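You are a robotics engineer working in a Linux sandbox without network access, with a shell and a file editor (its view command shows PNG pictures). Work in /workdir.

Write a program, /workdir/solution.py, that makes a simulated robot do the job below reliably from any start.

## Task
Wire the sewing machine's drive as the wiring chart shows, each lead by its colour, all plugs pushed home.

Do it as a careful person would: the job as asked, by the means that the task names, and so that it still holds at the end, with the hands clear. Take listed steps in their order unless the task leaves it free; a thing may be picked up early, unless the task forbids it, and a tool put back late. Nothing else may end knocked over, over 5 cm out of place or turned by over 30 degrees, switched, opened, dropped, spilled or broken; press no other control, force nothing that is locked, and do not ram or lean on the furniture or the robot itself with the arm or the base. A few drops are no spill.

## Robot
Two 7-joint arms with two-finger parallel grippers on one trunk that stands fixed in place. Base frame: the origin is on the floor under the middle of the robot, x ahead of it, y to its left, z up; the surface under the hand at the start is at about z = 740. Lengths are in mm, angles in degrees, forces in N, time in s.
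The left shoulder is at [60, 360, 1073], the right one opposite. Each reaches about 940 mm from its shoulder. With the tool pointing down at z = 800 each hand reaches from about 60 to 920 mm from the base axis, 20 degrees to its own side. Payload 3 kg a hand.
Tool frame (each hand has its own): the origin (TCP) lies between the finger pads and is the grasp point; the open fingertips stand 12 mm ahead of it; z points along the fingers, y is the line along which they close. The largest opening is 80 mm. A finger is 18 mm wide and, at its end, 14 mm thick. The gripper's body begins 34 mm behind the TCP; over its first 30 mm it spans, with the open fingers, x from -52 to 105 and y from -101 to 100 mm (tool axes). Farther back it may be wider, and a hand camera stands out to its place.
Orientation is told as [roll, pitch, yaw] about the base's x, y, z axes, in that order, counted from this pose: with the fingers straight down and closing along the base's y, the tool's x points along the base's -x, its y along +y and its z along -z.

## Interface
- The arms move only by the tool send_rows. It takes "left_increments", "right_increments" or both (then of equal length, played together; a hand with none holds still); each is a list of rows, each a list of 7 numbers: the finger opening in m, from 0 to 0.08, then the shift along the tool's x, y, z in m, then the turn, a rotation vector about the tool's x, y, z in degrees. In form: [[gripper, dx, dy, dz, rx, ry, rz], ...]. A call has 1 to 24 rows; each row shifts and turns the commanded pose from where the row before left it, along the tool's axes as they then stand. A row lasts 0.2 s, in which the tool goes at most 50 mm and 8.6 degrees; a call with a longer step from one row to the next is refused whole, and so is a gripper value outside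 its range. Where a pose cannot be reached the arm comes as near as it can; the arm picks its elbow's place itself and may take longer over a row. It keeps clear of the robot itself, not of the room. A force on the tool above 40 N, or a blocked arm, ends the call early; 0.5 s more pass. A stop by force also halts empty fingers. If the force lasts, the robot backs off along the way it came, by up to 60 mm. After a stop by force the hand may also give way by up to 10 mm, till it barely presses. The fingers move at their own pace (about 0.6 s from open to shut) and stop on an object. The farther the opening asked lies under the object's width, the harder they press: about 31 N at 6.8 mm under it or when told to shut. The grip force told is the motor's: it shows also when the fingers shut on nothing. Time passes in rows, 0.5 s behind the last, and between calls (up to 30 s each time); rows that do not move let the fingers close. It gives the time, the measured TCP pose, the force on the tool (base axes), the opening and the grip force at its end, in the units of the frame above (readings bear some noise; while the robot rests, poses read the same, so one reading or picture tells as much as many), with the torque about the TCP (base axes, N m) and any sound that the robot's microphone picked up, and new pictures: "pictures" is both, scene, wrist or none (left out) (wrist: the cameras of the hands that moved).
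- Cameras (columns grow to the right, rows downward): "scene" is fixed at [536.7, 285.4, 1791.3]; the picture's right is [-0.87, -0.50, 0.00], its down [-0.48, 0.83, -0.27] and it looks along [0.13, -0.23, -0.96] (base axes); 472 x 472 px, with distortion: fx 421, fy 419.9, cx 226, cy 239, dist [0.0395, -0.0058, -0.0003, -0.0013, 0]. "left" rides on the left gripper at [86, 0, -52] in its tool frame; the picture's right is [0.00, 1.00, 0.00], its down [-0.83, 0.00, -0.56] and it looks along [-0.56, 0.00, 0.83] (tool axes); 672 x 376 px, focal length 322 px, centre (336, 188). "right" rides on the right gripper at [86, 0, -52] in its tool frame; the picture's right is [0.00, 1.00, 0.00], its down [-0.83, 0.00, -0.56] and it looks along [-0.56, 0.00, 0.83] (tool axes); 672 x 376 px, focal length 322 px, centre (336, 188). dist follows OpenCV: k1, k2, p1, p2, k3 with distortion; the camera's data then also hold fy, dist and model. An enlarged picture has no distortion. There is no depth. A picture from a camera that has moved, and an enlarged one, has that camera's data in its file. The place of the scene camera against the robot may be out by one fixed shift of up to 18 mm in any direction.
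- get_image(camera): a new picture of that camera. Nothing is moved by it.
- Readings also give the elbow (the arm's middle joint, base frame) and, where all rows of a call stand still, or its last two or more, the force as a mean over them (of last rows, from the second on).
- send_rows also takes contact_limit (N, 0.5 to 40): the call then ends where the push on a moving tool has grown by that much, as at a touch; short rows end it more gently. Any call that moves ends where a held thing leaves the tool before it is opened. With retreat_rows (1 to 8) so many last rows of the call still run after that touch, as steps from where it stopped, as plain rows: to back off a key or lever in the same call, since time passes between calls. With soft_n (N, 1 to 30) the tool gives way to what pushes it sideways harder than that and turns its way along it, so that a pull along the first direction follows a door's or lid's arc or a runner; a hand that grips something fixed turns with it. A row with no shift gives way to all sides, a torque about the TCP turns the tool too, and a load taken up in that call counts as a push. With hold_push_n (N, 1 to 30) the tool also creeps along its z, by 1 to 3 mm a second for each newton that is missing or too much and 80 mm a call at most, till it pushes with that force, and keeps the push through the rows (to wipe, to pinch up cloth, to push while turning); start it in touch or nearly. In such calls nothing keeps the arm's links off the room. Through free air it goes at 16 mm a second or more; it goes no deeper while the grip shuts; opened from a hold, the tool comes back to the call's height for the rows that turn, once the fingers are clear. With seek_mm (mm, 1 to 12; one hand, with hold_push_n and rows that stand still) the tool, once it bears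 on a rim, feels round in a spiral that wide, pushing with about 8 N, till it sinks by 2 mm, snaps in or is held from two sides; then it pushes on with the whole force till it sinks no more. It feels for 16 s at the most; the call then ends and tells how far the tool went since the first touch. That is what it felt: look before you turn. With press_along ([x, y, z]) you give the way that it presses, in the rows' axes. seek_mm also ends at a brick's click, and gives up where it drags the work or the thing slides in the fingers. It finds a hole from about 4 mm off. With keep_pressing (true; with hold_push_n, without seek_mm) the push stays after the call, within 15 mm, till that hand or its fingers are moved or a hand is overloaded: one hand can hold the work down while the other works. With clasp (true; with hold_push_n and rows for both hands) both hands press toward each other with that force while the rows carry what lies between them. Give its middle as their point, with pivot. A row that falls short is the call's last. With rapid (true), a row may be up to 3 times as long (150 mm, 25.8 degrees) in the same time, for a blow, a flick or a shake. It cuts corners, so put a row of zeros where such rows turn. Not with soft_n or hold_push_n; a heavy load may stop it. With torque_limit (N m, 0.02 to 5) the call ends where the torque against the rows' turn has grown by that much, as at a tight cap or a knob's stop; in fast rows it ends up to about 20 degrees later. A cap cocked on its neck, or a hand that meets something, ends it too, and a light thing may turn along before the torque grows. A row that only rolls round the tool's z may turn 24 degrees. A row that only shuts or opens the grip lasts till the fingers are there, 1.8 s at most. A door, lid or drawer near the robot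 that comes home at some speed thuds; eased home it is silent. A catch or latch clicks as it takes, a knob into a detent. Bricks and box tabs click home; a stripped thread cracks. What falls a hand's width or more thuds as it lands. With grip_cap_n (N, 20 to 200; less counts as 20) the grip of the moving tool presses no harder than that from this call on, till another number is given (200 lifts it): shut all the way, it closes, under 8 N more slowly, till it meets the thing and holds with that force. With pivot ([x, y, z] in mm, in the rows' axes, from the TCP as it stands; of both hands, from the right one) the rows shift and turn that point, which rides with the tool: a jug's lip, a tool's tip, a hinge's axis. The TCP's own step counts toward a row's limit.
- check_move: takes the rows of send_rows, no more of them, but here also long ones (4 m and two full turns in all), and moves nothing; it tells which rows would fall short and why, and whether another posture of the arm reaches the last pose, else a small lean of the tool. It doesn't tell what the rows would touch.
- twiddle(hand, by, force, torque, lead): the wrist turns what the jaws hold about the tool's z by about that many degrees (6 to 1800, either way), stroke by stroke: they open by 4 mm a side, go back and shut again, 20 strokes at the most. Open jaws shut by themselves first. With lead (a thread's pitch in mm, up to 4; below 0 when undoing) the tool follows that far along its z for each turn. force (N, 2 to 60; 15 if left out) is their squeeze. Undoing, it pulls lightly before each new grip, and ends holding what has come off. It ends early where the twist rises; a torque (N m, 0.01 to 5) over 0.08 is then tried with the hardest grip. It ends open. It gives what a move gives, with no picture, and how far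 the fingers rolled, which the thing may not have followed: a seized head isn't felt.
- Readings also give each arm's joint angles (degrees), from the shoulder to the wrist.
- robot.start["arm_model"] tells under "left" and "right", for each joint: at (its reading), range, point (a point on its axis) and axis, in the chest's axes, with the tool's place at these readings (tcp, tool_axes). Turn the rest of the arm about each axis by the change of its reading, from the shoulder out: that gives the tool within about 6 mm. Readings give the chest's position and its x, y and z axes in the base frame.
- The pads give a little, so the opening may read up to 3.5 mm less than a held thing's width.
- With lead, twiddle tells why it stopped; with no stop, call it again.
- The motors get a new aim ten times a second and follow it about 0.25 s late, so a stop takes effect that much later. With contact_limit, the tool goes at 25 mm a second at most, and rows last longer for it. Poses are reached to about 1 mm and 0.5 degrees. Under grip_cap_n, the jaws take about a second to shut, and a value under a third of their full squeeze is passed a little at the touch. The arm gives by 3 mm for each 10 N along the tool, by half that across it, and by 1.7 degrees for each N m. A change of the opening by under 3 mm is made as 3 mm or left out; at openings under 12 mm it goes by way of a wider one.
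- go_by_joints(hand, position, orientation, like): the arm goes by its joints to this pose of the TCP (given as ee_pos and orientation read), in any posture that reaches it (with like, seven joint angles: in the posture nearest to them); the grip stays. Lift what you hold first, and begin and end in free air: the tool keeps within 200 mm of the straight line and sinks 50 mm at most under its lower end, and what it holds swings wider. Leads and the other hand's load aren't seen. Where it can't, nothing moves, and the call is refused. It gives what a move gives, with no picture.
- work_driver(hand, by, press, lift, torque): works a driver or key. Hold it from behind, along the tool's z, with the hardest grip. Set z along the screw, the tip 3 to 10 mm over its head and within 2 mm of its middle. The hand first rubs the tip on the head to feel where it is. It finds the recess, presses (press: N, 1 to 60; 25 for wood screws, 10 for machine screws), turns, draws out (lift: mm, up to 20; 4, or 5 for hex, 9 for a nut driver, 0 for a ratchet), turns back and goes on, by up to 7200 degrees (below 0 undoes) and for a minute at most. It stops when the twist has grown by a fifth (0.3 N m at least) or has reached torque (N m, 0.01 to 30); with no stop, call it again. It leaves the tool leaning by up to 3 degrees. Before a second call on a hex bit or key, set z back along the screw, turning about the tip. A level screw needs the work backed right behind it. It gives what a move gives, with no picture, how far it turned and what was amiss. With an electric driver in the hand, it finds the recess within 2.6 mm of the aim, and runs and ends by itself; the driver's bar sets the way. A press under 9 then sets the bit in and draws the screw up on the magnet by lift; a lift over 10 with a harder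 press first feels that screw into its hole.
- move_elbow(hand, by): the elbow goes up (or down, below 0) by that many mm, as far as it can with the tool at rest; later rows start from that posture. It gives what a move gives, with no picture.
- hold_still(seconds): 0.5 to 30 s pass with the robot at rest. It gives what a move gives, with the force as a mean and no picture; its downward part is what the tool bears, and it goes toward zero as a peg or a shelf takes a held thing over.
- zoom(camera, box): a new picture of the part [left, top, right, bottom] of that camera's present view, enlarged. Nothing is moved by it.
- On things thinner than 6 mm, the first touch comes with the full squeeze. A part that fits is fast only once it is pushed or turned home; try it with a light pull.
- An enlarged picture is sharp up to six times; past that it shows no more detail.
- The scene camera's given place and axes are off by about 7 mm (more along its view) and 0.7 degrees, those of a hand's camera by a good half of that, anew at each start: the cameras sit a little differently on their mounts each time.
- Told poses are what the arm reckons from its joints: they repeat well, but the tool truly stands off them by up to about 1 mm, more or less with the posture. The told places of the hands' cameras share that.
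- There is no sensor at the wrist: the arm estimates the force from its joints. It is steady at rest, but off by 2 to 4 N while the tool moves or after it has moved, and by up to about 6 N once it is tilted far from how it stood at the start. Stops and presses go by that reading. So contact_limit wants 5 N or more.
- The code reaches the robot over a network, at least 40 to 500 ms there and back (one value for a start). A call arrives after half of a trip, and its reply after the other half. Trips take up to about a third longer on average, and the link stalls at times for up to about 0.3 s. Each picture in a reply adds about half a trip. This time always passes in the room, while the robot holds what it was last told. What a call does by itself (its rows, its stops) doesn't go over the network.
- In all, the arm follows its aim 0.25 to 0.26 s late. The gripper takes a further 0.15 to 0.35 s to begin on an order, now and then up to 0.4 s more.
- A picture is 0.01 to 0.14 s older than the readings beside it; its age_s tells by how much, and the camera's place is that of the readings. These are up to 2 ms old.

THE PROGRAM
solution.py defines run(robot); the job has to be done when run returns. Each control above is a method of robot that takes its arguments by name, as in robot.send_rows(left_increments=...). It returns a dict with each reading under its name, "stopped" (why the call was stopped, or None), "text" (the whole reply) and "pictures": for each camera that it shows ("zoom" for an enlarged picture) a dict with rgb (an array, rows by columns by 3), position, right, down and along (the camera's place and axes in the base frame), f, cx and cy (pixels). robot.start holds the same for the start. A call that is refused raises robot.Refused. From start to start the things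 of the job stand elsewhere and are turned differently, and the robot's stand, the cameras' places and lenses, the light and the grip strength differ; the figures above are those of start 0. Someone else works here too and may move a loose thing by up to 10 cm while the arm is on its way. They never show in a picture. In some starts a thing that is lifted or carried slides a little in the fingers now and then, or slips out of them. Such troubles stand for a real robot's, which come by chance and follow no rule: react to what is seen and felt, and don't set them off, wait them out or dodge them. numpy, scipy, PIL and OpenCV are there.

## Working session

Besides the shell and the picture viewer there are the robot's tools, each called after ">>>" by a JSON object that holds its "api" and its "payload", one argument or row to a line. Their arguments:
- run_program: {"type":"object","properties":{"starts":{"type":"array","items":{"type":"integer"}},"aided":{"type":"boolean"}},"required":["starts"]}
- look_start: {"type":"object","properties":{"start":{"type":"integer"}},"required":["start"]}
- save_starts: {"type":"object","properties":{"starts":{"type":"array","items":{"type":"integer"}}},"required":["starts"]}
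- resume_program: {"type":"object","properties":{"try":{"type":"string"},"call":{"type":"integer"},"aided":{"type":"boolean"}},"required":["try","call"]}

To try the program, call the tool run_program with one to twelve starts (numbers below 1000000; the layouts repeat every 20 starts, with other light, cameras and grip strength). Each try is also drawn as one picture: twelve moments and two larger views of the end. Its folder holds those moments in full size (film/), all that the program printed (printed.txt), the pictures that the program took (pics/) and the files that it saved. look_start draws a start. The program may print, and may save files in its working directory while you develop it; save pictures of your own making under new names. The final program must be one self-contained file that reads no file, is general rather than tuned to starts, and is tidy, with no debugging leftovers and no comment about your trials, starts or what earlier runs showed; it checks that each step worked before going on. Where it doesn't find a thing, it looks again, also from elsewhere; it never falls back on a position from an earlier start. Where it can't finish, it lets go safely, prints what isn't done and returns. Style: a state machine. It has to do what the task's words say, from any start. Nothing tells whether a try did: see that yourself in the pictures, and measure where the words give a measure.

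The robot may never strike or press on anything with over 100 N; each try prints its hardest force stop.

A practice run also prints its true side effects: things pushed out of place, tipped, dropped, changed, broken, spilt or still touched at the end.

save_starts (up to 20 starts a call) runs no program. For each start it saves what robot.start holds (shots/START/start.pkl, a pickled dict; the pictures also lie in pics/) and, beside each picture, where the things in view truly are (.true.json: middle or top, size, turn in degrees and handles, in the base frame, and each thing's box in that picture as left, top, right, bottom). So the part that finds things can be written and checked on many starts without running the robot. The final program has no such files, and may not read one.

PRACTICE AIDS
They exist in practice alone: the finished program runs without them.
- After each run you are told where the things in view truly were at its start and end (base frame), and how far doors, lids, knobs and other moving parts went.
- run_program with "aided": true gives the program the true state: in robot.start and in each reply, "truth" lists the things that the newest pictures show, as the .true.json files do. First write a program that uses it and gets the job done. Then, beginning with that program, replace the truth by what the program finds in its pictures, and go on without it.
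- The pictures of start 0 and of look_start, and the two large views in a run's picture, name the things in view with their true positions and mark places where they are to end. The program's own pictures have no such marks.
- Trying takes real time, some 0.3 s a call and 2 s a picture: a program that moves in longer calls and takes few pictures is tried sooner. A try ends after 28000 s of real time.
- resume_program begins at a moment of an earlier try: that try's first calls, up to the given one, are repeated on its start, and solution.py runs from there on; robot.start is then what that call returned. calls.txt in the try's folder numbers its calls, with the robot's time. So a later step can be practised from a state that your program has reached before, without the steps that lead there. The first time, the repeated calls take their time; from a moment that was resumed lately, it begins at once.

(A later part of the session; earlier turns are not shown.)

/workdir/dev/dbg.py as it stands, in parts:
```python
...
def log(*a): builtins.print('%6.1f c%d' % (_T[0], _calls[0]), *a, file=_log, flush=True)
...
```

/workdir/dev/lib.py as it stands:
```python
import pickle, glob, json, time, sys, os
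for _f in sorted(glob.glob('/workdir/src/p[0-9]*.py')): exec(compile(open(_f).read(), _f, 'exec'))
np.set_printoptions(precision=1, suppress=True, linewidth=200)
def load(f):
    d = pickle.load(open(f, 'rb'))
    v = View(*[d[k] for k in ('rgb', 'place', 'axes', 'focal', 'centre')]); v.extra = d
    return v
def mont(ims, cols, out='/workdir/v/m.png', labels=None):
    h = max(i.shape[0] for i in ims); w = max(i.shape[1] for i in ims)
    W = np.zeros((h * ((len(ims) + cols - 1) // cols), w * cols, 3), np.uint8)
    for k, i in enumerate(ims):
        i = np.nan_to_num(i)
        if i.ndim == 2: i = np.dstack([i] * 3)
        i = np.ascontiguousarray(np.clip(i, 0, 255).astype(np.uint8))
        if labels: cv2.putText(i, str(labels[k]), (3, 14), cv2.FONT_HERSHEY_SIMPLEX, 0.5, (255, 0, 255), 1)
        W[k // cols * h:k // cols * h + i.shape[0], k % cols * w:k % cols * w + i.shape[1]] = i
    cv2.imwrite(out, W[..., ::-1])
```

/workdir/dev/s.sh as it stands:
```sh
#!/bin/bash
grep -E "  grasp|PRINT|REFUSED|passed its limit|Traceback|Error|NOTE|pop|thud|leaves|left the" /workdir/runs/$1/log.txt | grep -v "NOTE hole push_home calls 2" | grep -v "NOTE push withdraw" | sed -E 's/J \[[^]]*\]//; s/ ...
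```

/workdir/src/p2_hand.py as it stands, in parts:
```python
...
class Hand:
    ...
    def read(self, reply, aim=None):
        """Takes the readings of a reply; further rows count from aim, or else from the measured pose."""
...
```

>>> {"api": "run_program", "payload": {
  "starts": [1,3,4,5,6,7,8,9]
}}

```text
start 1: the program ran to its end; ended at 1250 s after 621 calls; force stops 33, the hardest at 66 N; side effects: drive yellow lead b is still touched; picture: runs/013_start1/film.png
truly, at the start (base frame, mm): red lead middle [582.0, 222.0, 748.0]; red plug middle [653.0, 98.0, 749.0], turned 21.0 degrees; red plug middle [619.0, 85.0, 749.0], turned 21.0 degrees; yellow lead middle [586.0, 392.0, 743.0]; yellow plug middle [546.0, 254.0, 747.0], turned -23.0 degrees; yellow plug middle [513.0, 268.0, 747.0], turned -23.0 degrees; green lead middle [480.0, 262.0, 743.0]; green plug middle [548.0, 134.0, 747.0], turned 14.0 degrees; green plug middle [513.0, 125.0, 747.0], turned 14.0 degrees; blue lead middle [651.0, -171.0, 743.0]; blue plug middle [642.0, -27.0, 747.0], turned 11.0 degrees; blue plug middle [607.0, -34.0, 747.0], turned 11.0 degrees; black lead middle [549.0, -153.0, 743.0]; black plug middle [564.0, -12.0, 746.0], turned 1.0 degrees; black plug middle [528.0, -12.0, 746.0], turned 1.0 degrees; white lead middle [450.0, -227.0, 743.0]
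truly, at the end (base frame, mm): red lead middle [490.0, 342.0, 763.0]; red plug middle [529.0, 236.0, 749.0], turned -174.0 degrees; red plug middle [674.0, 355.0, 775.0], turned 90.0 degrees; yellow lead middle [506.0, 242.0, 752.0]; yellow plug middle [682.0, 295.0, 774.0], turned 91.0 degrees; yellow plug middle [470.0, 88.0, 753.0], turned -48.0 degrees; green lead middle [442.0, 196.0, 752.0]; green plug middle [540.0, 87.0, 748.0], turned -59.0 degrees; green plug middle [532.0, 132.0, 751.0], turned 26.0 degrees; blue lead middle [582.0, -77.0, 756.0]; blue plug middle [682.0, 42.0, 774.0], turned -90.0 degrees; blue plug middle [682.0, -97.0, 774.0], turned -91.0 degrees; black lead middle [535.0, -135.0, 752.0]; black plug middle [679.0, -197.0, 773.0], turned -92.0 degrees; black plug middle [554.0, 28.0, 746.0], turned 1.0 degrees; white lead middle [562.0, -111.0, 751.0]
945 look: the left hand has no free way to [ 557.  251. 1031.]
952 look: the left hand has no free way to [ 557.  251. 1031.]
958 look: the left hand has no free way to [ 557.  251. 1031.]
965 look: the left hand has no free way to [ 557.  251. 1031.]
971 look: the left hand has no free way to [ 557.  251. 1031.]
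978 look: the left hand has no free way to [ 557.  251. 1031.]
984 look: the left hand has no free way to [ 557.  251. 1031.]
991 look: the left hand has no free way to [ 557.  251. 1031.]
1003 approach: the yellow plug is not where it was seen
1027 take: the yellow plug is not held as it should be
1089 take: the green plug is not held as it should be
1145 approach: the green plug is not where it was seen
1164 take: the green plug is not held as it should be
1187 take: the green plug is not held as it should be
1250 take: the yellow plug is not held as it should be
END t=1250 vacant ['1', 'treadle', '3', '4'] moves 7

start 3: the program ran to its end; ended at 1961 s after 1235 calls; force stops 15, the hardest at 70 N; side effects: drive red lead a on the floor; drive red lead b on the floor; picture: runs/013_start3/film.png
truly, at the start (base frame, mm): red lead middle [573.0, 408.0, 743.0]; red plug middle [606.0, 267.0, 749.0], turned 6.0 degrees; red plug middle [570.0, 264.0, 749.0], turned 6.0 degrees; yellow lead middle [505.0, 235.0, 743.0]; yellow plug middle [565.0, 104.0, 747.0], turned 17.0 degrees; yellow plug middle [531.0, 93.0, 747.0], turned 17.0 degrees; green lead middle [415.0, 423.0, 743.0]; green plug middle [437.0, 280.0, 747.0], turned 1.0 degrees; green plug middle [401.0, 279.0, 747.0], turned 1.0 degrees; blue lead middle [585.0, -205.0, 743.0]; blue plug middle [578.0, -59.0, 747.0], turned 19.0 degrees; blue plug middle [544.0, -70.0, 747.0], turned 19.0 degrees; black lead middle [451.0, -147.0, 744.0]; black plug middle [498.0, -8.0, 746.0], turned -14.0 degrees; black plug middle [465.0, -10.0, 746.0], turned -12.0 degrees; white lead middle [423.0, -38.0, 743.0]
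truly, at the end (base frame, mm): red lead middle [327.0, 265.0, 5.0]; red plug middle [455.0, 383.0, 12.0], turned -45.0 degrees; red plug middle [238.0, 401.0, 9.0], turned 16.0 degrees; yellow lead middle [494.0, 260.0, 754.0]; yellow plug middle [632.0, 295.0, 774.0], turned 90.0 degrees; yellow plug middle [632.0, 197.0, 774.0], turned 91.0 degrees; green lead middle [529.0, 309.0, 752.0]; green plug middle [619.0, 199.0, 752.0], turned 80.0 degrees; green plug middle [632.0, 465.0, 774.0], turned 91.0 degrees; blue lead middle [502.0, -34.0, 755.0]; blue plug middle [632.0, 42.0, 774.0], turned -90.0 degrees; blue plug middle [632.0, -97.0, 774.0], turned -89.0 degrees; black lead middle [482.0, -26.0, 758.0]; black plug middle [578.0, -55.0, 749.0], turned -70.0 degrees; black plug middle [630.0, 81.0, 774.0], turned -89.0 degrees; white lead middle [503.0, 41.0, 751.0]
1303 take: the fingers met something at the yellow plug
1351 take: the fingers met something at the yellow plug
1730 put_down: the right hand has no free way to [ 424. -211.  816.]
1739 look: the right hand has no free way to [ 505.  -50. 1031.]
1751 look: the right hand has no free way to [ 505.  -50. 1031.]
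1796 approach: the blue plug is not where it was seen
1809 approach: the blue plug is not where it was seen
END t=1960 vacant ['power', '2'] moves 21

start 4: the program ran to its end; ended at 1355 s after 815 calls; force stops 12, the hardest at 65 N; side effects: drive black lead b is still touched; picture: runs/013_start4/film.png
truly, at the start (base frame, mm): red lead middle [614.0, 191.0, 743.0]; red plug middle [606.0, 45.0, 749.0], turned -22.0 degrees; red plug middle [572.0, 58.0, 749.0], turned -21.0 degrees; yellow lead middle [521.0, 187.0, 743.0]; yellow plug middle [468.0, 53.0, 747.0], turned -29.0 degrees; yellow plug middle [436.0, 70.0, 747.0], turned -29.0 degrees; green lead middle [421.0, 296.0, 743.0]; green plug middle [442.0, 154.0, 747.0], turned 1.0 degrees; green plug middle [406.0, 153.0, 747.0], turned 1.0 degrees; blue lead middle [514.0, -188.0, 744.0]; blue plug middle [581.0, -60.0, 747.0], turned -20.0 degrees; blue plug middle [548.0, -48.0, 747.0], turned -20.0 degrees; black lead middle [482.0, -206.0, 745.0]; black plug middle [491.0, -63.0, 746.0], turned -3.0 degrees; black plug middle [464.0, -68.0, 746.0], turned -3.0 degrees; white lead middle [425.0, -244.0, 743.0]
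truly, at the end (base frame, mm): red lead middle [567.0, 233.0, 759.0]; red plug middle [632.0, 305.0, 774.0], turned 90.0 degrees; red plug middle [632.0, 108.0, 774.0], turned -90.0 degrees; yellow lead middle [521.0, 171.0, 743.0]; yellow plug middle [461.0, 41.0, 747.0], turned -33.0 degrees; yellow plug middle [430.0, 59.0, 747.0], turned -28.0 degrees; green lead middle [546.0, 242.0, 757.0]; green plug middle [632.0, 69.0, 774.0], turned 90.0 degrees; green plug middle [632.0, 415.0, 774.0], turned 90.0 degrees; blue lead middle [515.0, -105.0, 757.0]; blue plug middle [631.0, -9.0, 774.0], turned -88.0 degrees; blue plug middle [629.0, -146.0, 774.0], turned -93.0 degrees; black lead middle [431.0, -188.0, 746.0]; black plug middle [483.0, -62.0, 748.0], turned -18.0 degrees; black plug middle [511.0, -74.0, 746.0], turned -19.0 degrees; white lead middle [511.0, -196.0, 756.0]
16 change_hands: the left hand has no free way to [ 350.  480. 1080.]
99 approach: the left hand has no free way to [523.  67. 816.]
103 approach: the left hand has no free way to [523.  67. 816.]
453 take: the black plug is not held as it should be
688 take: the fingers met something at the black plug
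706 take: the fingers met something at the black plug
725 take: the black plug is not held as it should be
1089 withdraw: the right hand met something at [617. -46. 818.]
1113 put_down: the right hand has no free way to [ 405. -102.  816.]
1141 put_down: the right hand has no free way to [ 408. -110.  816.]
1174 put_down: the right hand has no free way to [ 424. -120.  816.]
1294 approach: the black plug is not where it was seen
1314 take: the black plug is not held as it should be
1336 take: the fingers met something at the black plug
1354 take: the fingers met something at the black plug
END t=1354 vacant ['encoder', '1', 'lifter', '4'] moves 6

start 5: the program ran to its end; ended at 1924 s after 1166 calls; force stops 0; side effects: none; picture: runs/013_start5/film.png
truly, at the start (base frame, mm): red lead middle [556.0, 190.0, 748.0]; red plug middle [524.0, 68.0, 749.0], turned 3.0 degrees; red plug middle [488.0, 67.0, 749.0], turned 3.0 degrees; yellow lead middle [559.0, 268.0, 743.0]; yellow plug middle [599.0, 129.0, 747.0], turned 9.0 degrees; yellow plug middle [563.0, 124.0, 747.0], turned 9.0 degrees; green lead middle [482.0, 279.0, 743.0]; green plug middle [514.0, 138.0, 747.0], turned 5.0 degrees; green plug middle [478.0, 135.0, 747.0], turned 5.0 degrees; blue lead middle [563.0, -194.0, 743.0]; blue plug middle [582.0, -51.0, 747.0], turned 0.0 degrees; blue plug middle [546.0, -51.0, 747.0], turned 0.0 degrees; black lead middle [463.0, -173.0, 743.0]; black plug middle [502.0, -36.0, 746.0], turned -9.0 degrees; black plug middle [466.0, -31.0, 746.0], turned -9.0 degrees; white lead middle [344.0, -228.0, 728.0]
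truly, at the end (base frame, mm): red lead middle [590.0, 250.0, 757.0]; red plug middle [632.0, 305.0, 774.0], turned 90.0 degrees; red plug middle [632.0, 109.0, 774.0], turned 90.0 degrees; yellow lead middle [494.0, 215.0, 755.0]; yellow plug middle [632.0, 245.0, 774.0], turned 90.0 degrees; yellow plug middle [632.0, 148.0, 774.0], turned 88.0 degrees; green lead middle [525.0, 243.0, 757.0]; green plug middle [632.0, 415.0, 774.0], turned 90.0 degrees; green plug middle [632.0, 70.0, 774.0], turned 89.0 degrees; blue lead middle [505.0, -75.0, 753.0]; blue plug middle [632.0, -8.0, 774.0], turned -89.0 degrees; blue plug middle [632.0, -146.0, 774.0], turned -92.0 degrees; black lead middle [535.0, -99.0, 751.0]; black plug middle [624.0, 26.0, 773.0], turned -82.0 degrees; black plug middle [631.0, -247.0, 774.0], turned -91.0 degrees; white lead middle [530.0, -194.0, 756.0]
17 change_hands: the left hand has no free way to [ 350.  480. 1080.]
37 take: the fingers met something at the yellow plug
123 approach: the left hand has no free way to [599. 173. 816.]
368 withdraw: the left hand met something at [614. 110. 816.]
391 carry: the left hand met something at [427. -30. 797.]
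659 take: the fingers met something at the white plug
918 approach: the white plug is not where it was seen
1111 withdraw: the right hand met something at [ 616. -245.  816.]
1399 push_from_behind: the right hand met something at [593.  28. 778.]
1892 push_from_behind: the right hand met something at [592. -50. 778.]
END t=1923 vacant [] moves 6

start 6: the program ran to its end; ended at 989 s after 583 calls; force stops 26, the hardest at 69 N; side effects: none; picture: runs/013_start6/film.png
truly, at the start (base frame, mm): red lead middle [640.0, 150.0, 743.0]; red plug middle [604.0, 9.0, 749.0], turned -30.0 degrees; red plug middle [573.0, 27.0, 749.0], turned -30.0 degrees; yellow lead middle [525.0, 142.0, 743.0]; yellow plug middle [498.0, 5.0, 747.0], turned -11.0 degrees; yellow plug middle [462.0, 11.0, 747.0], turned -11.0 degrees; green lead middle [381.0, 206.0, 724.0]; green plug middle [476.0, 103.0, 747.0], turned 37.0 degrees; green plug middle [447.0, 82.0, 747.0], turned 36.0 degrees; blue lead middle [641.0, -236.0, 744.0]; blue plug middle [665.0, -95.0, 747.0], turned -4.0 degrees; blue plug middle [633.0, -93.0, 747.0], turned 8.0 degrees; black lead middle [591.0, -202.0, 744.0]; black plug middle [572.0, -61.0, 746.0], turned 14.0 degrees; black plug middle [537.0, -69.0, 746.0], turned 16.0 degrees; white lead middle [472.0, -253.0, 743.0]
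truly, at the end (base frame, mm): red lead middle [632.0, 139.0, 753.0]; red plug middle [682.0, 255.0, 774.0], turned 90.0 degrees; red plug middle [682.0, 59.0, 774.0], turned 90.0 degrees; yellow lead middle [550.0, 178.0, 753.0]; yellow plug middle [682.0, 195.0, 774.0], turned 90.0 degrees; yellow plug middle [682.0, 98.0, 774.0], turned 90.0 degrees; green lead middle [510.0, 285.0, 755.0]; green plug middle [681.0, 365.0, 774.0], turned 92.0 degrees; green plug middle [536.0, 138.0, 748.0], turned 97.0 degrees; blue lead middle [553.0, -144.0, 755.0]; blue plug middle [682.0, -58.0, 774.0], turned -90.0 degrees; blue plug middle [682.0, -197.0, 774.0], turned -89.0 degrees; black lead middle [572.0, -153.0, 758.0]; black plug middle [681.0, -297.0, 774.0], turned -91.0 degrees; black plug middle [680.0, -20.0, 774.0], turned -88.0 degrees; white lead middle [581.0, -241.0, 760.0]
16 change_hands: the left hand has no free way to [ 350.  480. 1080.]
513 withdraw: the right hand met something at [664. -22. 816.]
642 approach: the white plug is not where it was seen
651 approach: the white plug is not where it was seen
665 take: the fingers met something at the white plug
809 put_down: the left hand has no free way to [459. 224. 815.]
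871 take: the fingers met something at the yellow plug
904 carry: the left hand has no free way to [634.  98. 824.]
914 look: the left hand has no free way to [ 555.  150. 1031.]
919 look: the left hand has no free way to [ 555.  150. 1031.]
923 look: the left hand has no free way to [ 555.  150. 1031.]
927 look: the left hand has no free way to [ 555.  150. 1031.]
931 look: the left hand has no free way to [ 555.  150. 1031.]
END t=989 vacant [] moves 5

start 7: the program ran to its end; ended at 1668 s after 1047 calls; force stops 4, the hardest at 66 N; side effects: none; picture: runs/013_start7/film.png
truly, at the start (base frame, mm): red lead middle [568.0, 299.0, 743.0]; red plug middle [643.0, 176.0, 749.0], turned 24.0 degrees; red plug middle [610.0, 162.0, 749.0], turned 24.0 degrees; yellow lead middle [479.0, 117.0, 743.0]; yellow plug middle [531.0, -15.0, 747.0], turned 15.0 degrees; yellow plug middle [496.0, -24.0, 747.0], turned 15.0 degrees; green lead middle [441.0, 192.0, 743.0]; green plug middle [478.0, 52.0, 747.0], turned 8.0 degrees; green plug middle [442.0, 48.0, 747.0], turned 8.0 degrees; blue lead middle [589.0, -180.0, 743.0]; blue plug middle [627.0, -40.0, 747.0], turned -8.0 degrees; blue plug middle [592.0, -35.0, 747.0], turned -8.0 degrees; black lead middle [494.0, -291.0, 744.0]; black plug middle [551.0, -160.0, 746.0], turned -18.0 degrees; black plug middle [515.0, -150.0, 746.0], turned -15.0 degrees; white lead middle [446.0, -239.0, 744.0]
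truly, at the end (base frame, mm): red lead middle [569.0, 167.0, 758.0]; red plug middle [682.0, 59.0, 774.0], turned 90.0 degrees; red plug middle [682.0, 255.0, 774.0], turned 90.0 degrees; yellow lead middle [541.0, 145.0, 753.0]; yellow plug middle [676.0, 195.0, 774.0], turned 90.0 degrees; yellow plug middle [682.0, 98.0, 774.0], turned 90.0 degrees; green lead middle [573.0, 188.0, 759.0]; green plug middle [681.0, 366.0, 774.0], turned 89.0 degrees; green plug middle [682.0, 20.0, 774.0], turned 90.0 degrees; blue lead middle [556.0, -168.0, 754.0]; blue plug middle [682.0, -197.0, 774.0], turned -90.0 degrees; blue plug middle [682.0, -59.0, 774.0], turned -89.0 degrees; black lead middle [585.0, -159.0, 762.0]; black plug middle [681.0, -297.0, 774.0], turned -91.0 degrees; black plug middle [681.0, -19.0, 774.0], turned -91.0 degrees; white lead middle [574.0, -238.0, 760.0]
17 change_hands: the left hand has no free way to [ 350.  480. 1080.]
978 put_down: the left hand has no free way to [478. 162. 816.]
1182 take: the fingers met something at the black plug
END t=1667 vacant [] moves 6

start 8: the program ran to its end; ended at 1152 s after 679 calls; force stops 4, the hardest at 51 N; side effects: drive blue lead b is still touched; picture: runs/013_start8/film.png
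truly, at the start (base frame, mm): red lead middle [584.0, 324.0, 743.0]; red plug middle [641.0, 192.0, 749.0], turned 16.0 degrees; red plug middle [606.0, 182.0, 749.0], turned 16.0 degrees; yellow lead middle [502.0, 116.0, 743.0]; yellow plug middle [512.0, -24.0, 747.0], turned 5.0 degrees; yellow plug middle [476.0, -27.0, 747.0], turned 5.0 degrees; green lead middle [426.0, 252.0, 743.0]; green plug middle [467.0, 114.0, 747.0], turned 9.0 degrees; green plug middle [432.0, 108.0, 747.0], turned 9.0 degrees; blue lead middle [662.0, -178.0, 743.0]; blue plug middle [639.0, -33.0, 747.0], turned 34.0 degrees; blue plug middle [610.0, -53.0, 747.0], turned 34.0 degrees; black lead middle [585.0, -295.0, 743.0]; black plug middle [539.0, -160.0, 746.0], turned 26.0 degrees; black plug middle [507.0, -176.0, 746.0], turned 26.0 degrees; white lead middle [463.0, -247.0, 743.0]
truly, at the end (base frame, mm): red lead middle [542.0, 173.0, 749.0]; red plug middle [682.0, 255.0, 774.0], turned 90.0 degrees; red plug middle [665.0, 83.0, 755.0], turned 110.0 degrees; yellow lead middle [622.0, 199.0, 765.0]; yellow plug middle [683.0, 51.0, 751.0], turned 110.0 degrees; yellow plug middle [682.0, 196.0, 774.0], turned 88.0 degrees; green lead middle [633.0, 160.0, 766.0]; green plug middle [680.0, 20.0, 773.0], turned 90.0 degrees; green plug middle [682.0, 365.0, 774.0], turned 92.0 degrees; blue lead middle [597.0, -213.0, 764.0]; blue plug middle [489.0, -316.0, 749.0], turned -151.0 degrees; blue plug middle [529.0, -15.0, 749.0], turned -120.0 degrees; black lead middle [571.0, -161.0, 762.0]; black plug middle [676.0, -20.0, 773.0], turned -89.0 degrees; black plug middle [680.0, -297.0, 774.0], turned -92.0 degrees; white lead middle [609.0, -196.0, 764.0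]
17 change_hands: the left hand has no free way to [ 350.  480. 1080.]
590 take: the blue plug is not held as it should be
602 look: the right hand has no free way to [ 557. -149. 1031.]
727 take: the fingers met something at the red plug
754 put_down: the left hand has no free way to [506.  91. 816.]
905 take: the blue plug is not held as it should be
921 approach: the blue plug is not where it was seen
970 take: the blue plug is not held as it should be
990 take: the blue plug is not held as it should be
1012 take: the blue plug is not held as it should be
1067 take: the blue plug is not held as it should be
1088 take: the blue plug is not held as it should be
1109 take: the blue plug is not held as it should be
1130 take: the blue plug is not held as it should be
1151 take: the blue plug is not held as it should be
END t=1151 vacant ['panel', '5'] moves 8

start 9: the program ran to its end; ended at 923 s after 568 calls; force stops 4, the hardest at 62 N; side effects: none; picture: runs/013_start9/film.png
truly, at the start (base frame, mm): red lead middle [647.0, 232.0, 743.0]; red plug middle [633.0, 88.0, 749.0], turned -13.0 degrees; red plug middle [597.0, 97.0, 749.0], turned -13.0 degrees; yellow lead middle [544.0, 229.0, 743.0]; yellow plug middle [553.0, 85.0, 747.0], turned -4.0 degrees; yellow plug middle [517.0, 88.0, 747.0], turned -4.0 degrees; green lead middle [430.0, 185.0, 743.0]; green plug middle [472.0, 47.0, 747.0], turned 9.0 degrees; green plug middle [436.0, 41.0, 747.0], turned 9.0 degrees; blue lead middle [561.0, -273.0, 743.0]; blue plug middle [653.0, -162.0, 747.0], turned -32.0 degrees; blue plug middle [622.0, -143.0, 747.0], turned -32.0 degrees; black lead middle [636.0, -193.0, 747.0]; black plug middle [601.0, -60.0, 746.0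], turned 19.0 degrees; black plug middle [568.0, -71.0, 746.0], turned 19.0 degrees; white lead middle [401.0, -186.0, 736.0]
truly, at the end (base frame, mm): red lead middle [555.0, 174.0, 753.0]; red plug middle [682.0, 255.0, 774.0], turned 90.0 degrees; red plug middle [682.0, 59.0, 774.0], turned 89.0 degrees; yellow lead middle [550.0, 157.0, 754.0]; yellow plug middle [682.0, 98.0, 774.0], turned 90.0 degrees; yellow plug middle [682.0, 195.0, 774.0], turned 90.0 degrees; green lead middle [575.0, 193.0, 760.0]; green plug middle [682.0, 365.0, 774.0], turned 90.0 degrees; green plug middle [682.0, 20.0, 774.0], turned 90.0 degrees; blue lead middle [555.0, -145.0, 755.0]; blue plug middle [678.0, -58.0, 774.0], turned -89.0 degrees; blue plug middle [683.0, -197.0, 774.0], turned -90.0 degrees; black lead middle [557.0, -158.0, 759.0]; black plug middle [681.0, -297.0, 774.0], turned -91.0 degrees; black plug middle [681.0, -19.0, 774.0], turned -90.0 degrees; white lead middle [562.0, -235.0, 759.0]
16 change_hands: the left hand has no free way to [ 350.  480. 1080.]
515 take: the fingers met something at the yellow plug
777 put_down: the right hand has no free way to [ 435. -176.  815.]
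END t=922 vacant [] moves 5
```

```bash
cd /workdir; dev/s.sh 013_start9; echo; sed -n '/STATE carry/,/STATE look/p' runs/013_start9/log.txt | head -40 | sed -E 's/J \[[^]]*\]//; s/ +/ /g' | cut -c1-200
```

```text
 16.8 c11 PRINT change_hands: the left hand has no free way to [ 350. 480. 1080.]
 21.4 c14 red(631.6 91.0 -99 m0.90) BODY (632 91 21) sk120 ln10 op60 c9.9 power
 38.7 c22 NOTE spot BODY (474 151 30) sk120 ln10 op60 c4.1 w 30.4
 51.2 c30 red(594.0 97.2 -85 m0.95) TRUE (592 106 -79) sk6 ln30 op26 c3.4 power
 137.6 c97 NOTE hole put_down calls 53 [-29.6 -2.7 43.8] 
 155.8 c108 red(473.5 144.7 -122 m0.88) TRUE (478 152 -122) sk0 ln30 op24 c0.5 power
 196.7 c131 red(592.4 184.1 -86 m0.91) TRUE (590 193 -86) sk0 ln30 op24 c3.5 2
 257.8 c166 blue(651.2 -162.9 55 m0.97) CORD (623 -206 40) sk-15 ln30 op26 c7.5 5
 276.8 c174 NOTE spot CORD (523 -208 60) sk0 ln30 op26 c2.7 w 2.3
 289.5 c182 black(601.5 -59.6 78 m0.90) TRUE (598 -68 66) sk-12 ln26 op25 c6.2 lifter
 377.1 c248 NOTE hole put_down calls 53 [-26.1 -2.3 44.1] 
 393.1 c258 black(599.4 -57.6 64 m0.90) BODY (599 -58 49) sk-15 ln10 op30 c4.3 lifter
 409.1 c266 NOTE spot BODY (549 -28 60) sk0 ln10 op30 c2.7 w 11.8
 421.1 c274 black(548.4 -27.0 63 m0.89) TRUE (544 -35 63) sk0 ln30 op19 c0.3 lifter
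 450.6 c291 NOTE hole push_home calls 5 [-5.2 0.1 -0.4] 
 463.1 c299 black(553.4 -85.3 53 m0.89) TRUE (548 -92 53) sk0 ln30 op19 c0.3 4
 503.7 c322 yellow(553.4 88.0 -98 m0.87) TRUE (555 97 -98) sk0 ln30 op23 c3.2 encoder
 515.3 c328 PRINT take: the fingers met something at the yellow plug
 523.9 c333 yellow(516.9 91.0 -94 m0.74) TRUE (517 100 -94) sk0 ln30 op25 c2.1 encoder
 564.3 c356 yellow(571.0 87.6 -93 m0.93) TRUE (571 97 -93) sk0 ln30 op25 c0.4 1
 607.2 c379 white(484.1 -71.5 59 m0.88) TRUE (479 -79 59) sk0 ln30 op19 c0.3 lamp
 642.7 c400 white(452.2 -56.0 90 m0.93) TRUE (452 -65 90) sk0 ln30 op19 c0.3 6
 683.6 c424 green(470.0 49.5 -77 m0.62) TRUE (469 59 -77) sk0 ln30 op23 c4.4 treadle
 718.4 c445 green(435.5 45.0 -91 m0.58) TRUE (436 54 -91) sk0 ln30 op25 c0.4 3
 759.9 c468 blue(575.0 -173.0 50 m0.97) CORD (501 -251 50) sk15 ln10 op18 c9.1 panel
 773.4 c475 NOTE spot CORD (435 -176 60) sk0 ln10 op18 c2.3 w 3.0
 774.4 c476 go_b r [481.6, -225.5, 810.4] [-2.4, -11.3, 55.2] F [23.0, -19.6, -4.2] w 2.8 40.7 stopped (right): the force on the tool passed its limit at 59 N 
 775.5 c477 go_b r [484.8, -225.2, 812.8] [-3.0, -11.9, 55.8] F [17.7, -16.0, -3.7] w 2.8 40.9 stopped (right): the force on the tool passed its limit at 55 N 
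 776.6 c478 go_b r [485.4, -222.1, 814.3] [-3.1, -11.9, 56.5] F [19.3, -17.3, -2.9] w 2.8 41.0 stopped (right): the force on the tool passed its limit at 62 N 
 777.7 c479 go_b r [484.0, -223.0, 831.3] [-3.8, -12.4, 56.9] F [17.3, -14.9, -5.2] w 2.8 40.8 stopped (right): the force on the tool passed its limit at 57 N 
 777.7 c479 PRINT put_down: the right hand has no free way to [ 435. -176. 815.]
 783.2 c482 blue(552.0 -158.5 40 m0.57) BODY (552 -159 -13) sk-52 ln30 op60 c7.8 panel
 800.0 c491 NOTE spot BODY (594 -174 45) sk0 ln30 op60 c1.6 w 15.8
 816.2 c501 blue(609.4 -160.0 37 m0.96) TRUE (602 -165 37) sk0 ln30 op25 c0.4 panel
 850.3 c522 blue(561.5 -98.8 84 m0.93) TRUE (561 -108 84) sk0 ln30 op25 c1.6 5
 890.9 c549 NOTE hole push_home calls 14 [-10.5 -0.4 0.7] 
 895.4 c551 NOTE push push_from_behind [-5.7 0.4 0.7]
 903.2 c555 send r [639.6, -58.5, 778.2] [0.2, -30.5, -0.1] F [1.3, 0.5, -0.2] w 8.0 0.1 stopped in row 4 (right): the held thing left the tool

 66.1 c38 STATE carry left
 68.2 c39 send l {'contact_limit': 10} [592.1, 106.5, 795.9] [-0.1, -29.8, -78.4] F [2.1, -0.4, 1.0] w 16.8 40.4 
 69.4 c40 send l [576.0, 106.6, 816.7] [-0.1, -29.8, -78.5] F [2.4, -2.2, -0.3] w 16.8 41.2 
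 70.9 c41 go_b l [585.0, 181.2, 858.7] [-3.7, -16.6, -38.8] F [2.1, 0.8, -0.5] w 16.8 41.0 
 73.0 c42 go_b l [634.1, 255.5, 822.2] [0.0, -30.2, 0.1] F [3.1, -0.8, 0.4] w 16.8 41.0 
 74.1 c43 send l [653.4, 255.8, 805.9] [0.0, -30.1, 0.0] F [2.3, 0.3, 2.6] w 16.8 41.2 
 75.7 c44 send l {'contact_limit': 10} [653.7, 255.8, 782.1] [0.0, -30.2, 0.1] F [3.3, -0.9, -0.8] w 16.8 40.9 
 75.7 c44 STATE find_hole left
 76.4 c45 send l [654.9, 255.4, 781.9] [0.0, -30.1, 0.0] F [2.6, -0.3, -0.3] w 16.7 41.2 
 78.8 c46 send l {'contact_limit': 6} [661.3, 255.4, 781.5] [0.0, -30.1, 0.0] F [2.0, -1.3, -0.5] w 16.7 41.2 stopped in row 9 (left): the force on the tool changed by as much as was asked
 79.8 c47 send l [654.8, 256.3, 781.3] [0.0, -30.1, 0.0] F [3.2, -0.8, -1.6] w 16.7 40.5 
 80.5 c48 send l [654.8, 255.9, 785.0] [0.0, -30.1, 0.0] F [4.3, -1.0, -0.1] w 16.7 40.9 
 82.2 c49 send l {'contact_limit': 6} [657.1, 256.1, 784.4] [0.0, -30.1, 0.0] F [3.9, -0.7, 0.1] w 16.7 41.9 stopped in row 6 (left): the force on the tool changed by as much as was asked
 83.0 c50 send l [654.1, 256.3, 785.6] [0.0, -30.2, 0.0] F [4.0, -1.1, 0.9] w 16.7 40.7 
 83.8 c51 send l [653.0, 258.1, 783.1] [0.0, -30.1, 0.0] F [4.5, -0.2, 1.1] w 16.7 41.2 
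 85.7 c52 send l {'contact_limit': 6} [657.3, 258.1, 782.9] [0.0, -30.2, 0.0] F [4.4, -0.3, 0.1] w 16.7 40.4 stopped in row 7 (left): the force on the tool changed by as much as was asked
 86.4 c53 send l [653.3, 258.0, 783.6] [0.0, -30.1, 0.0] F [3.7, -0.8, 0.9] w 16.7 41.0 
 87.2 c54 send l [653.1, 258.0, 780.6] [0.0, -30.1, 0.0] F [2.9, -0.7, 0.7] w 16.7 41.0 
 89.1 c55 send l {'contact_limit': 6} [657.0, 257.9, 781.2] [0.0, -30.2, 0.0] F [2.7, 1.2, 1.8] w 16.7 41.0 stopped in row 7 (left): the force on the tool changed by as much as was asked
 89.9 c56 send l [653.7, 257.8, 780.8] [0.0, -30.1, 0.0] F [3.0, 1.2, 2.3] w 16.7 40.9 
 90.6 c57 send l [654.0, 255.9, 779.1] [0.0, -30.1, 0.0] F [2.6, 1.1, 2.4] w 16.7 41.3 
 92.7 c58 send l {'contact_limit': 6} [658.1, 255.5, 779.8] [0.0, -30.2, 0.0] F [2.5, 0.2, 1.5] w 16.7 41.3 stopped in row 7 (left): the force on the tool changed by as much as was asked
 93.6 c59 send l [653.6, 255.8, 779.5] [0.0, -30.1, 0.0] F [2.8, 0.5, 0.8] w 16.7 41.3 
 94.4 c60 send l [653.0, 253.7, 780.2] [0.0, -30.1, 0.0] F [3.5, 0.2, 0.6] w 16.7 41.1 
 96.4 c61 send l {'contact_limit': 6} [658.7, 255.2, 781.0] [0.0, -30.1, 0.1] F [2.9, -0.7, 0.5] w 16.7 41.2 stopped in row 7 (left): the force on the tool changed by as much as was asked
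 97.3 c62 send l [653.4, 253.7, 780.0] [0.0, -30.1, 0.0] F [2.5, -0.1, -0.4] w 16.7 41.5 
 98.1 c63 send l [653.3, 252.5, 782.5] [0.0, -30.1, 0.0] F [3.4, -0.4, -1.2] w 16.7 40.6 
 100.0 c64 send l {'contact_limit': 6} [657.0, 252.8, 782.4] [0.0, -30.1, 0.0] F [2.5, -0.4, -1.1] w 16.7 40.8 stopped in row 7 (left): the force on the tool changed by as much as was asked
 100.8 c65 send l [653.9, 252.3, 782.4] [0.0, -30.1, 0.0] F [3.4, -0.5, 1.3] w 16.7 41.2 
 101.8 c66 send l [654.2, 255.5, 786.2] [0.0, -30.1, 0.0] F [3.9, 0.2, 0.4] w 16.7 41.1 
 103.6 c67 send l {'contact_limit': 6} [657.1, 255.2, 785.5] [0.0, -30.1, 0.0] F [2.6, 0.9, 0.0] w 16.7 41.1 stopped in row 6 (left): the force on the tool changed by as much as was asked
 104.3 c68 send l [653.6, 255.4, 786.4] [0.0, -30.2, 0.0] F [3.9, 0.0, -0.7] w 16.7 40.9 
 105.1 c69 send l [653.5, 259.0, 786.3] [0.0, -30.2, 0.1] F [3.1, 0.9, -1.2] w 16.7 40.6 
 107.0 c70 send l {'contact_limit': 6} [657.2, 258.8, 785.5] [0.0, -30.1, 0.0] F [2.9, -0.5, -0.1] w 16.7 41.4 stopped in row 7 (left): the force on the tool changed by as much as was asked
 107.8 c71 send l [653.6, 258.8, 786.0] [0.0, -30.1, 0.0] F [3.0, 0.2, -1.1] w 16.7 41.3 
 108.5 c72 send l [653.0, 259.8, 783.9] [0.0, -30.1, 0.0] F [1.9, -0.4, 0.1] w 16.7 41.3 
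 110.4 c73 send l {'contact_limit': 6} [656.9, 260.5, 783.4] [0.0, -30.1, 0.0] F [1.2, -1.4, -0.6] w 16.7 40.8 stopped in row 7 (left): the force on the tool changed by as much as was asked
 111.1 c74 send l [653.9, 259.9, 783.3] [0.0, -30.2, 0.0] F [3.2, -1.3, -0.4] w 16.7 41.1 
 111.9 c75 send l [653.9, 259.9, 780.8] [0.0, -30.1, 0.0] F [3.1, -1.6, 0.0] w 16.7 41.2 
 113.8 c76 send l {'contact_limit': 6} [656.9, 260.0, 780.9] [0.0, -30.1, 0.0] F [2.6, -1.7, -0.5] w 16.7 41.4 stopped in row 7 (left): the force on the tool changed by as much as was asked
```

```bash
cd /workdir && ls -l --time-style=full-iso runs/013_start*/log.txt | awk '{print $7}' | cut -c1-8 | tr '\n' ' '; for k in 1 3; do echo "== $k"; dev/s.sh 013_start$k 135 | sed -E 's/stopped[^:]*: the force on the tool passed its limit at/LIMIT/; s/ m[01]\.[0-9]+//; s/\[[-0-9., ]*\] F/F/; s/ w [0-9.]+ [0-9.]+//' | awk '/LIMIT/{n++; if(n>1) next} !/LIMIT/{n=0} {print}' | head -62; done
```

```text
22:35:40 22:49:41 22:37:04 22:53:23 22:25:25 22:50:31 22:34:58 22:22:20 == 1
 49.9 c26 blue(641.7 -27.6 99) BODY (638 -27 -13) sk-112 ln10 op60 c11.2 panel
 71.3 c34 NOTE spot BODY (460 2 -68) sk-112 ln10 op60 c5.1 w 41.5
 73.4 c35 go_b r [521.6, 0.2, 812.2] F [-3.4, 3.4, 0.6] stopped (right): the held thing left the tool
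 89.7 c44 blue(604.3 -22.3 59) TRUE (600 -30 59) sk0 ln30 op25 c0.4 panel
 146.7 c74 NOTE hole push_home calls 17 [-8.2 0.8 -0.3] 
 161.1 c81 black(562.7 -10.4 81) TRUE (562 -19 81) sk0 ln30 op19 c1.6 lifter
 200.4 c98 NOTE push push_from_behind [ 0.7 -1.2 -1.4]
 220.5 c108 white(454.6 -83.3 80) TRUE (453 -92 80) sk0 ln30 op19 c0.3 lamp
 317.3 c162 NOTE hole push_home calls 41 [-5.5 1. 0.7] 
 324.3 c165 NOTE push push_from_behind [ 0.7 1. -1.7]
 344.6 c175 white(478.3 -123.7 80) TRUE (477 -133 80) sk0 ln30 op25 c2.0 6
 398.3 c199 red(653.6 99.4 -69) CORD (633 155 -24) sk45 ln30 op48 c9.3 power
 420.0 c207 NOTE spot CORD (461 121 -60) sk0 ln30 op48 c3.4 w 2.3
 437.1 c216 red(614.4 89.6 -59) TRUE (608 96 -53) sk6 ln30 op30 c2.7 power
 490.9 c246 NOTE hole push_home calls 17 [-8.9 1.2 0.6] 
 496.8 c248 NOTE push push_from_behind [-3.2 0.3 -0.5]
 516.5 c258 yellow(547.6 255.6 -110) TRUE (552 264 -110) sk0 ln30 op23 c2.4 encoder
 565.6 c280 yellow(513.8 266.8 -114) TRUE (517 275 -114) sk0 ln30 op25 c2.8 1
 681.9 c347 NOTE hole put_down calls 53 [-29.7 -2.7 44.6] 
 703.3 c356 red(483.4 181.3 -88) TRUE (483 190 -88) sk0 ln30 op24 c0.6 2
 759.5 c386 NOTE hole push_home calls 17 [-8.8 1.2 -1. ] 
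 764.7 c388 NOTE push push_from_behind [-2.9 -0.9 -0.1]
 789.1 c400 blue(507.3 -11.9 111) TRUE (509 -21 111) sk0 ln30 op23 c5.3 5
 867.9 c441 yellow(601.3 200.3 -106) CORD (600 270 -16) sk0 ln10 op26 c7.8 1
 888.3 c449 NOTE spot CORD (501 234 -45) sk0 ln10 op26 c2.7 w 2.9
 904.1 c457 green(650.9 185.9 63) CORD (637 163 18) sk-45 ln10 op48 c11.5 treadle
 923.5 c464 NOTE spot CORD (507 147 60) sk0 ln10 op48 c3.4 w 13.3
 940.3 c471 go_b l [561.3, 223.3, 961.7] F [11.8, -7.7, -23.9] stopped (left): the force on the tool passe
 941.9 c472 go_b l [560.0, 226.4, 961.9] F [9.0, -7.7, -21.2] stopped (left): the force on the tool passed 
 943.6 c473 go_b l [559.1, 229.6, 963.1] F [9.6, -6.7, -19.5] stopped (left): the force on the tool passed 
 945.6 c474 go_b l [556.7, 231.9, 963.5] F [10.7, -7.1, -21.5] stopped (left): the force on the tool passe
 945.6 c474 PRINT look: the left hand has no free way to [ 557. 251. 1031.]
 946.9 c475 go_b l [558.7, 232.7, 965.5] F [9.5, -7.3, -21.0] stopped (left): the force on the tool passe
 948.5 c476 go_b l [558.8, 234.9, 965.0] F [9.0, -8.0, -20.5] stopped (left): the force on the tool passe
 950.1 c477 go_b l [558.8, 237.7, 966.2] F [8.4, -6.2, -19.7] stopped (left): the force on the tool passe
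 952.1 c478 go_b l [557.3, 241.7, 966.2] F [9.2, -7.4, -21.7] stopped (left): the force on the tool passe
 952.1 c478 PRINT look: the left hand has no free way to [ 557. 251. 1031.]
 953.5 c479 go_b l [559.5, 240.0, 967.6] F [8.2, -6.3, -21.0] stopped (left): the force on the tool passe
 955.0 c480 go_b l [559.0, 239.3, 966.5] F [6.3, -6.0, -15.5] stopped (left): the force on the tool passe
 956.6 c481 go_b l [558.1, 239.3, 967.4] F [7.5, -6.9, -18.8] stopped (left): the force on the tool passe
 958.6 c482 go_b l [556.4, 239.0, 966.8] F [6.8, -7.5, -19.0] stopped (left): the force on the tool passe
 958.6 c482 PRINT look: the left hand has no free way to [ 557. 251. 1031.]
 959.9 c483 go_b l [558.2, 239.1, 968.5] F [8.8, -7.0, -19.6] stopped (left): the force on the tool passe
 961.4 c484 go_b l [558.8, 240.3, 970.0] F [10.4, -7.6, -23.8] stopped (left): the force on the tool pass
 963.0 c485 go_b l [558.3, 241.0, 968.9] F [8.4, -7.7, -20.1] stopped (left): the force on the tool passe
 965.2 c486 go_b l [557.2, 243.6, 968.5] F [8.0, -6.9, -18.5] stopped (left): the force on the tool passe
 965.2 c486 PRINT look: the left hand has no free way to [ 557. 251. 1031.]
 966.5 c487 go_b l [558.8, 241.8, 970.8] F [8.2, -6.2, -20.8] stopped (left): the force on the tool passe
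 968.1 c488 go_b l [558.0, 241.6, 969.9] F [7.8, -5.6, -17.8] stopped (left): the force on the tool passe
 969.8 c489 go_b l [557.8, 241.3, 970.7] F [8.9, -6.7, -20.4] stopped (left): the force on the tool passe
 971.7 c490 go_b l [556.3, 243.1, 969.8] F [9.4, -7.5, -20.8] stopped (left): the force on the tool passe
 971.7 c490 PRINT look: the left hand has no free way to [ 557. 251. 1031.]
 973.1 c491 go_b l [559.3, 242.3, 971.8] F [8.4, -6.0, -20.5] stopped (left): the force on the tool passe
 974.6 c492 go_b l [557.5, 241.9, 970.8] F [8.0, -5.6, -19.8] stopped (left): the force on the tool passe
 976.3 c493 go_b l [557.4, 241.1, 971.3] F [9.5, -5.8, -21.0] stopped (left): the force on the tool passe
 978.3 c494 go_b l [556.0, 243.3, 970.0] F [9.1, -6.8, -20.7] stopped (left): the force on the tool passe
 978.3 c494 PRINT look: the left hand has no free way to [ 557. 251. 1031.]
 979.6 c495 go_b l [558.1, 242.7, 971.4] F [9.0, -5.2, -19.9] stopped (left): the force on the tool passe
 981.3 c496 go_b l [557.4, 242.0, 970.5] F [7.7, -5.4, -19.0] stopped (left): the force on the tool passe
 982.9 c497 go_b l [557.2, 241.0, 970.2] F [6.3, -5.1, -15.7] stopped (left): the force on the tool passe
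 984.9 c498 go_b l [555.0, 241.2, 969.8] F [7.4, -5.0, -16.7] stopped (left): the force on the tool passe
 984.9 c498 PRINT look: the left hand has no free way to [ 557. 251. 1031.]
== 3
 42.1 c27 blue(578.4 -62.8 106) BODY (578 -63 -14) sk-120 ln10 op60 c10.5 panel
 58.9 c35 NOTE spot BODY (499 -108 -90) sk-180 ln10 op60 c3.5 w 16.2
 72.0 c43 white(417.2 105.2 85) TRUE (416 96 85) sk0 ln30 op19 c0.3 lamp
 104.5 c64 NOTE hole push_home calls 8 [-6.5 -0.6 -0.1] 
 116.5 c71 white(464.0 82.9 89) TRUE (464 74 89) sk0 ln26 op19 c2.3 6
 157.5 c93 red(603.7 268.4 -84) BODY (604 268 -16) sk68 ln30 op60 c10.3 power
 175.7 c102 NOTE spot BODY (514 358 -8) sk68 ln30 op60 c4.2 w 47.8
 188.5 c111 red(564.0 346.5 -78) BODY (561 349 -48) sk30 ln30 op42 c5.1 power
 206.4 c120 NOTE spot BODY (469 391 -90) sk0 ln30 op42 c3.3 w 16.6
 219.4 c128 yellow(563.4 104.2 -79) CORD (553 138 -49) sk15 ln30 op26 c6.8 encoder
 237.8 c136 NOTE spot CORD (474 124 -75) sk0 ln30 op26 c1.3 w 2.5
 250.3 c144 green(399.0 280.9 -90) TRUE (398 290 -90) sk0 ln30 op23 c2.1 treadle
 291.1 c165 green(435.5 284.9 -85) TRUE (433 294 -85) sk0 ln30 op29 c1.4 3
 380.8 c232 NOTE hole put_down calls 53 [-28.8 -1.7 43.2] 
 401.0 c243 green(442.5 274.2 -53) TRUE (437 281 -53) sk0 ln30 op23 c2.5 3
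 432.9 c261 NOTE hole push_home calls 5 [-8.3 0.6 -0.3] 
 437.1 c263 NOTE push push_from_behind [-6.3 0.1 0.7]
 457.5 c275 black(496.3 -10.5 67) BODY (496 -11 22) sk-45 ln30 op48 c6.6 lifter
 474.1 c284 NOTE spot BODY (409 19 60) sk0 ln30 op48 c1.6 w 11.8
 487.9 c293 black(411.0 22.7 70) TRUE (408 14 70) sk0 ln30 op19 c0.3 lifter
 552.7 c338 black(458.4 4.1 65) TRUE (455 -4 65) sk0 ln30 op19 c0.3 4
 637.9 c403 NOTE hole put_down calls 53 [-28.4 -3.4 43.8] 
 641.5 c405 go_b r [483.1, 12.3, 811.7] F [2.3, -0.9, 0.3] heard: thud|stopped (right): the held thing le
 654.4 c413 black(499.9 40.0 64) TRUE (496 32 64) sk0 ln26 op19 c2.3 4
 739.2 c477 NOTE hole put_down calls 53 [-28. -3.4 44.1] 
 754.3 c485 black(500.5 39.1 64) BODY (501 39 -108) sk-172 ln30 op24 c4.7 4
 773.6 c494 NOTE spot BODY (424 69 -120) sk-180 ln30 op24 c1.4 w 11.5
 789.2 c502 black(423.5 68.4 82) TRUE (422 59 82) sk0 ln30 op19 c0.3 4
 874.0 c567 NOTE hole put_down calls 53 [-29.2 -2.6 44.1] 
 890.3 c576 black(423.8 71.7 87) TRUE (423 63 87) sk0 ln30 op19 c5.3 4
 976.0 c641 NOTE hole put_down calls 53 [-27. -3.7 43.5] 
 992.6 c650 black(423.4 71.1 87) BODY (425 67 109) sk22 ln10 op30 c4.4 4
1008.1 c658 NOTE spot BODY (424 116 90) sk0 ln10 op30 c1.6 w 11.5
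1020.2 c666 black(423.2 120.4 92) TRUE (423 111 92) sk0 ln30 op19 c0.3 4
1085.6 c709 yellow(513.0 95.4 -74) CORD (472 203 -64) sk0 ln30 op18 c8.5 encoder
1102.3 c716 NOTE spot CORD (409 177 -75) sk0 ln30 op18 c1.3 w 2.9
1115.0 c724 red(479.0 383.9 -83) CORD (472 443 -83) sk0 ln10 op18 c7.3 power
1131.7 c731 NOTE spot CORD (409 429 -90) sk0 ln10 op18 c1.3 w 3.1
1145.1 c739 red(392.8 374.5 -102) CORD (405 425 -107) sk0 ln10 op18 c6.9 power
1160.8 c746 NOTE spot CORD (469 411 -90) sk0 ln10 op18 c1.4 w 3.0
1174.1 c754 yellow(460.4 75.5 -50) CORD (410 170 -70) sk0 ln30 op18 c8.5 encoder
1189.0 c761 NOTE spot CORD (438 196 -45) sk0 ln30 op18 c1.1 w 2.9
1200.5 c769 yellow(473.4 100.7 -65) CORD (453 165 -70) sk0 ln10 op18 c7.3 encoder
1216.3 c776 NOTE spot CORD (390 144 -60) sk0 ln10 op18 c1.0 w 3.2
1228.4 c784 red(488.5 360.4 -56) BODY (496 357 -206) sk-150 ln10 op42 c6.7 power
1248.0 c793 NOTE spot BODY (409 315 -240) sk-180 ln10 op42 c1.5 w 16.8
1257.6 c799 send l [408.1, 314.8, 814.2] F [1.5, 1.4, 1.9] heard: thud, thud
1263.7 c802 yellow(410.5 81.6 -65) CORD (379 151 -65) sk0 ln30 op18 c7.5 encoder
1278.9 c810 NOTE spot CORD (446 177 -60) sk0 ln30 op18 c1.3 w 3.0
1293.6 c819 yellow(497.9 115.9 -48) CORD (452 166 -48) sk0 ln30 op18 c7.4 encoder
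1303.2 c823 PRINT take: the fingers met something at the yellow plug
1309.7 c826 yellow(497.9 115.9 -48) CORD (451 168 -228) sk-180 ln10 op18 c7.6 encoder
1325.6 c833 NOTE spot CORD (494 195 -225) sk-180 ln10 op18 c1.0 w 3.1
1340.8 c842 yellow(551.3 154.7 -38) CORD (500 185 -18) sk15 ln30 op26 c7.8 encoder
1351.8 c847 PRINT take: the fingers met something at the yellow plug
1358.3 c850 yellow(550.9 154.9 -35) CORD (499 188 -215) sk-180 ln10 op18 c7.7 encoder
1376.0 c858 NOTE spot CORD (470 139 -225) sk-180 ln10 op18 c1.3 w 3.1
1391.0 c866 yellow(521.5 104.1 -33) CORD (475 130 -213) sk-180 ln10 op18 c7.2 encoder
1407.2 c873 NOTE spot CORD (497 176 -210) sk-180 ln10 op18 c1.3 w 3.0
1422.3 c881 yellow(548.2 164.7 -12) CORD (497 170 -12) sk0 ln10 op18 c7.6 encoder
1437.8 c889 NOTE spot CORD (509 238 -15) sk0 ln10 op18 c1.2 w 2.5
1450.5 c897 yellow(555.9 222.9 -19) TRUE (547 226 -19) sk0 ln30 op25 c0.4 encoder
```

```bash
cd /workdir && grep -n "pic" runs/013_start1/log.txt | awk '$2>840 && $2<1010 {print $2,$5}' | tr '\n' ' '; ls runs/013_start1/film | tr '\n' ' '; for k in 4 6 7 8; do echo "== $k"; dev/s.sh 013_start$k 125 | sed -E 's/stopped[^:]*: the force on the tool passed its limit at/LIMIT/; s/ m[01]\.[0-9]+//; s/ F \[.*LIMIT/ LIMIT/; s/\] \[[-0-9., ]*\]/]/' | awk '/LIMIT/{n++; if(n>1) next} !/LIMIT/{n=0} {print}' | grep -B3 -E "LIMIT" | grep -v "no free way" | head -16; done
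```

```text
867.9 030_look 904.1 031_look 995.7 032_look 00_0s.png 01_37s.png 02_90s.png 03_130s.png 04_209s.png 05_289s.png 06_444s.png 07_612s.png 08_755s.png 09_887s.png 10_1091s.png 11_1250s.png == 4
== 6
== 7
== 8
```

```bash
cd /workdir && python - <<'EOF'
exec(open('dev/lib.py').read())
import re
def near(run,t,kind='look',before=True):
    L=[(float(l.split()[0]),l.split()[-1]) for l in open(f'runs/{run}/log.txt') if ' pic ' in l and kind in l]
    c=[n for tt,n in L if (tt<=t if before else tt>=t)]
    return f'runs/{run}/{c[-1] if before else c[0]}.pkl'
fs=[near('013_start1',870),near('013_start1',905),near('013_start1',990,before=False),near('013_start9',760),near('013_start9',780,before=False),near('013_start8',1100)]
mont([cv2.resize(load(f).rgb[:300],None,fx=1,fy=1) for f in fs],2,labels=[f[5:] for f in fs])
EOF
```

```text
(no output)
```

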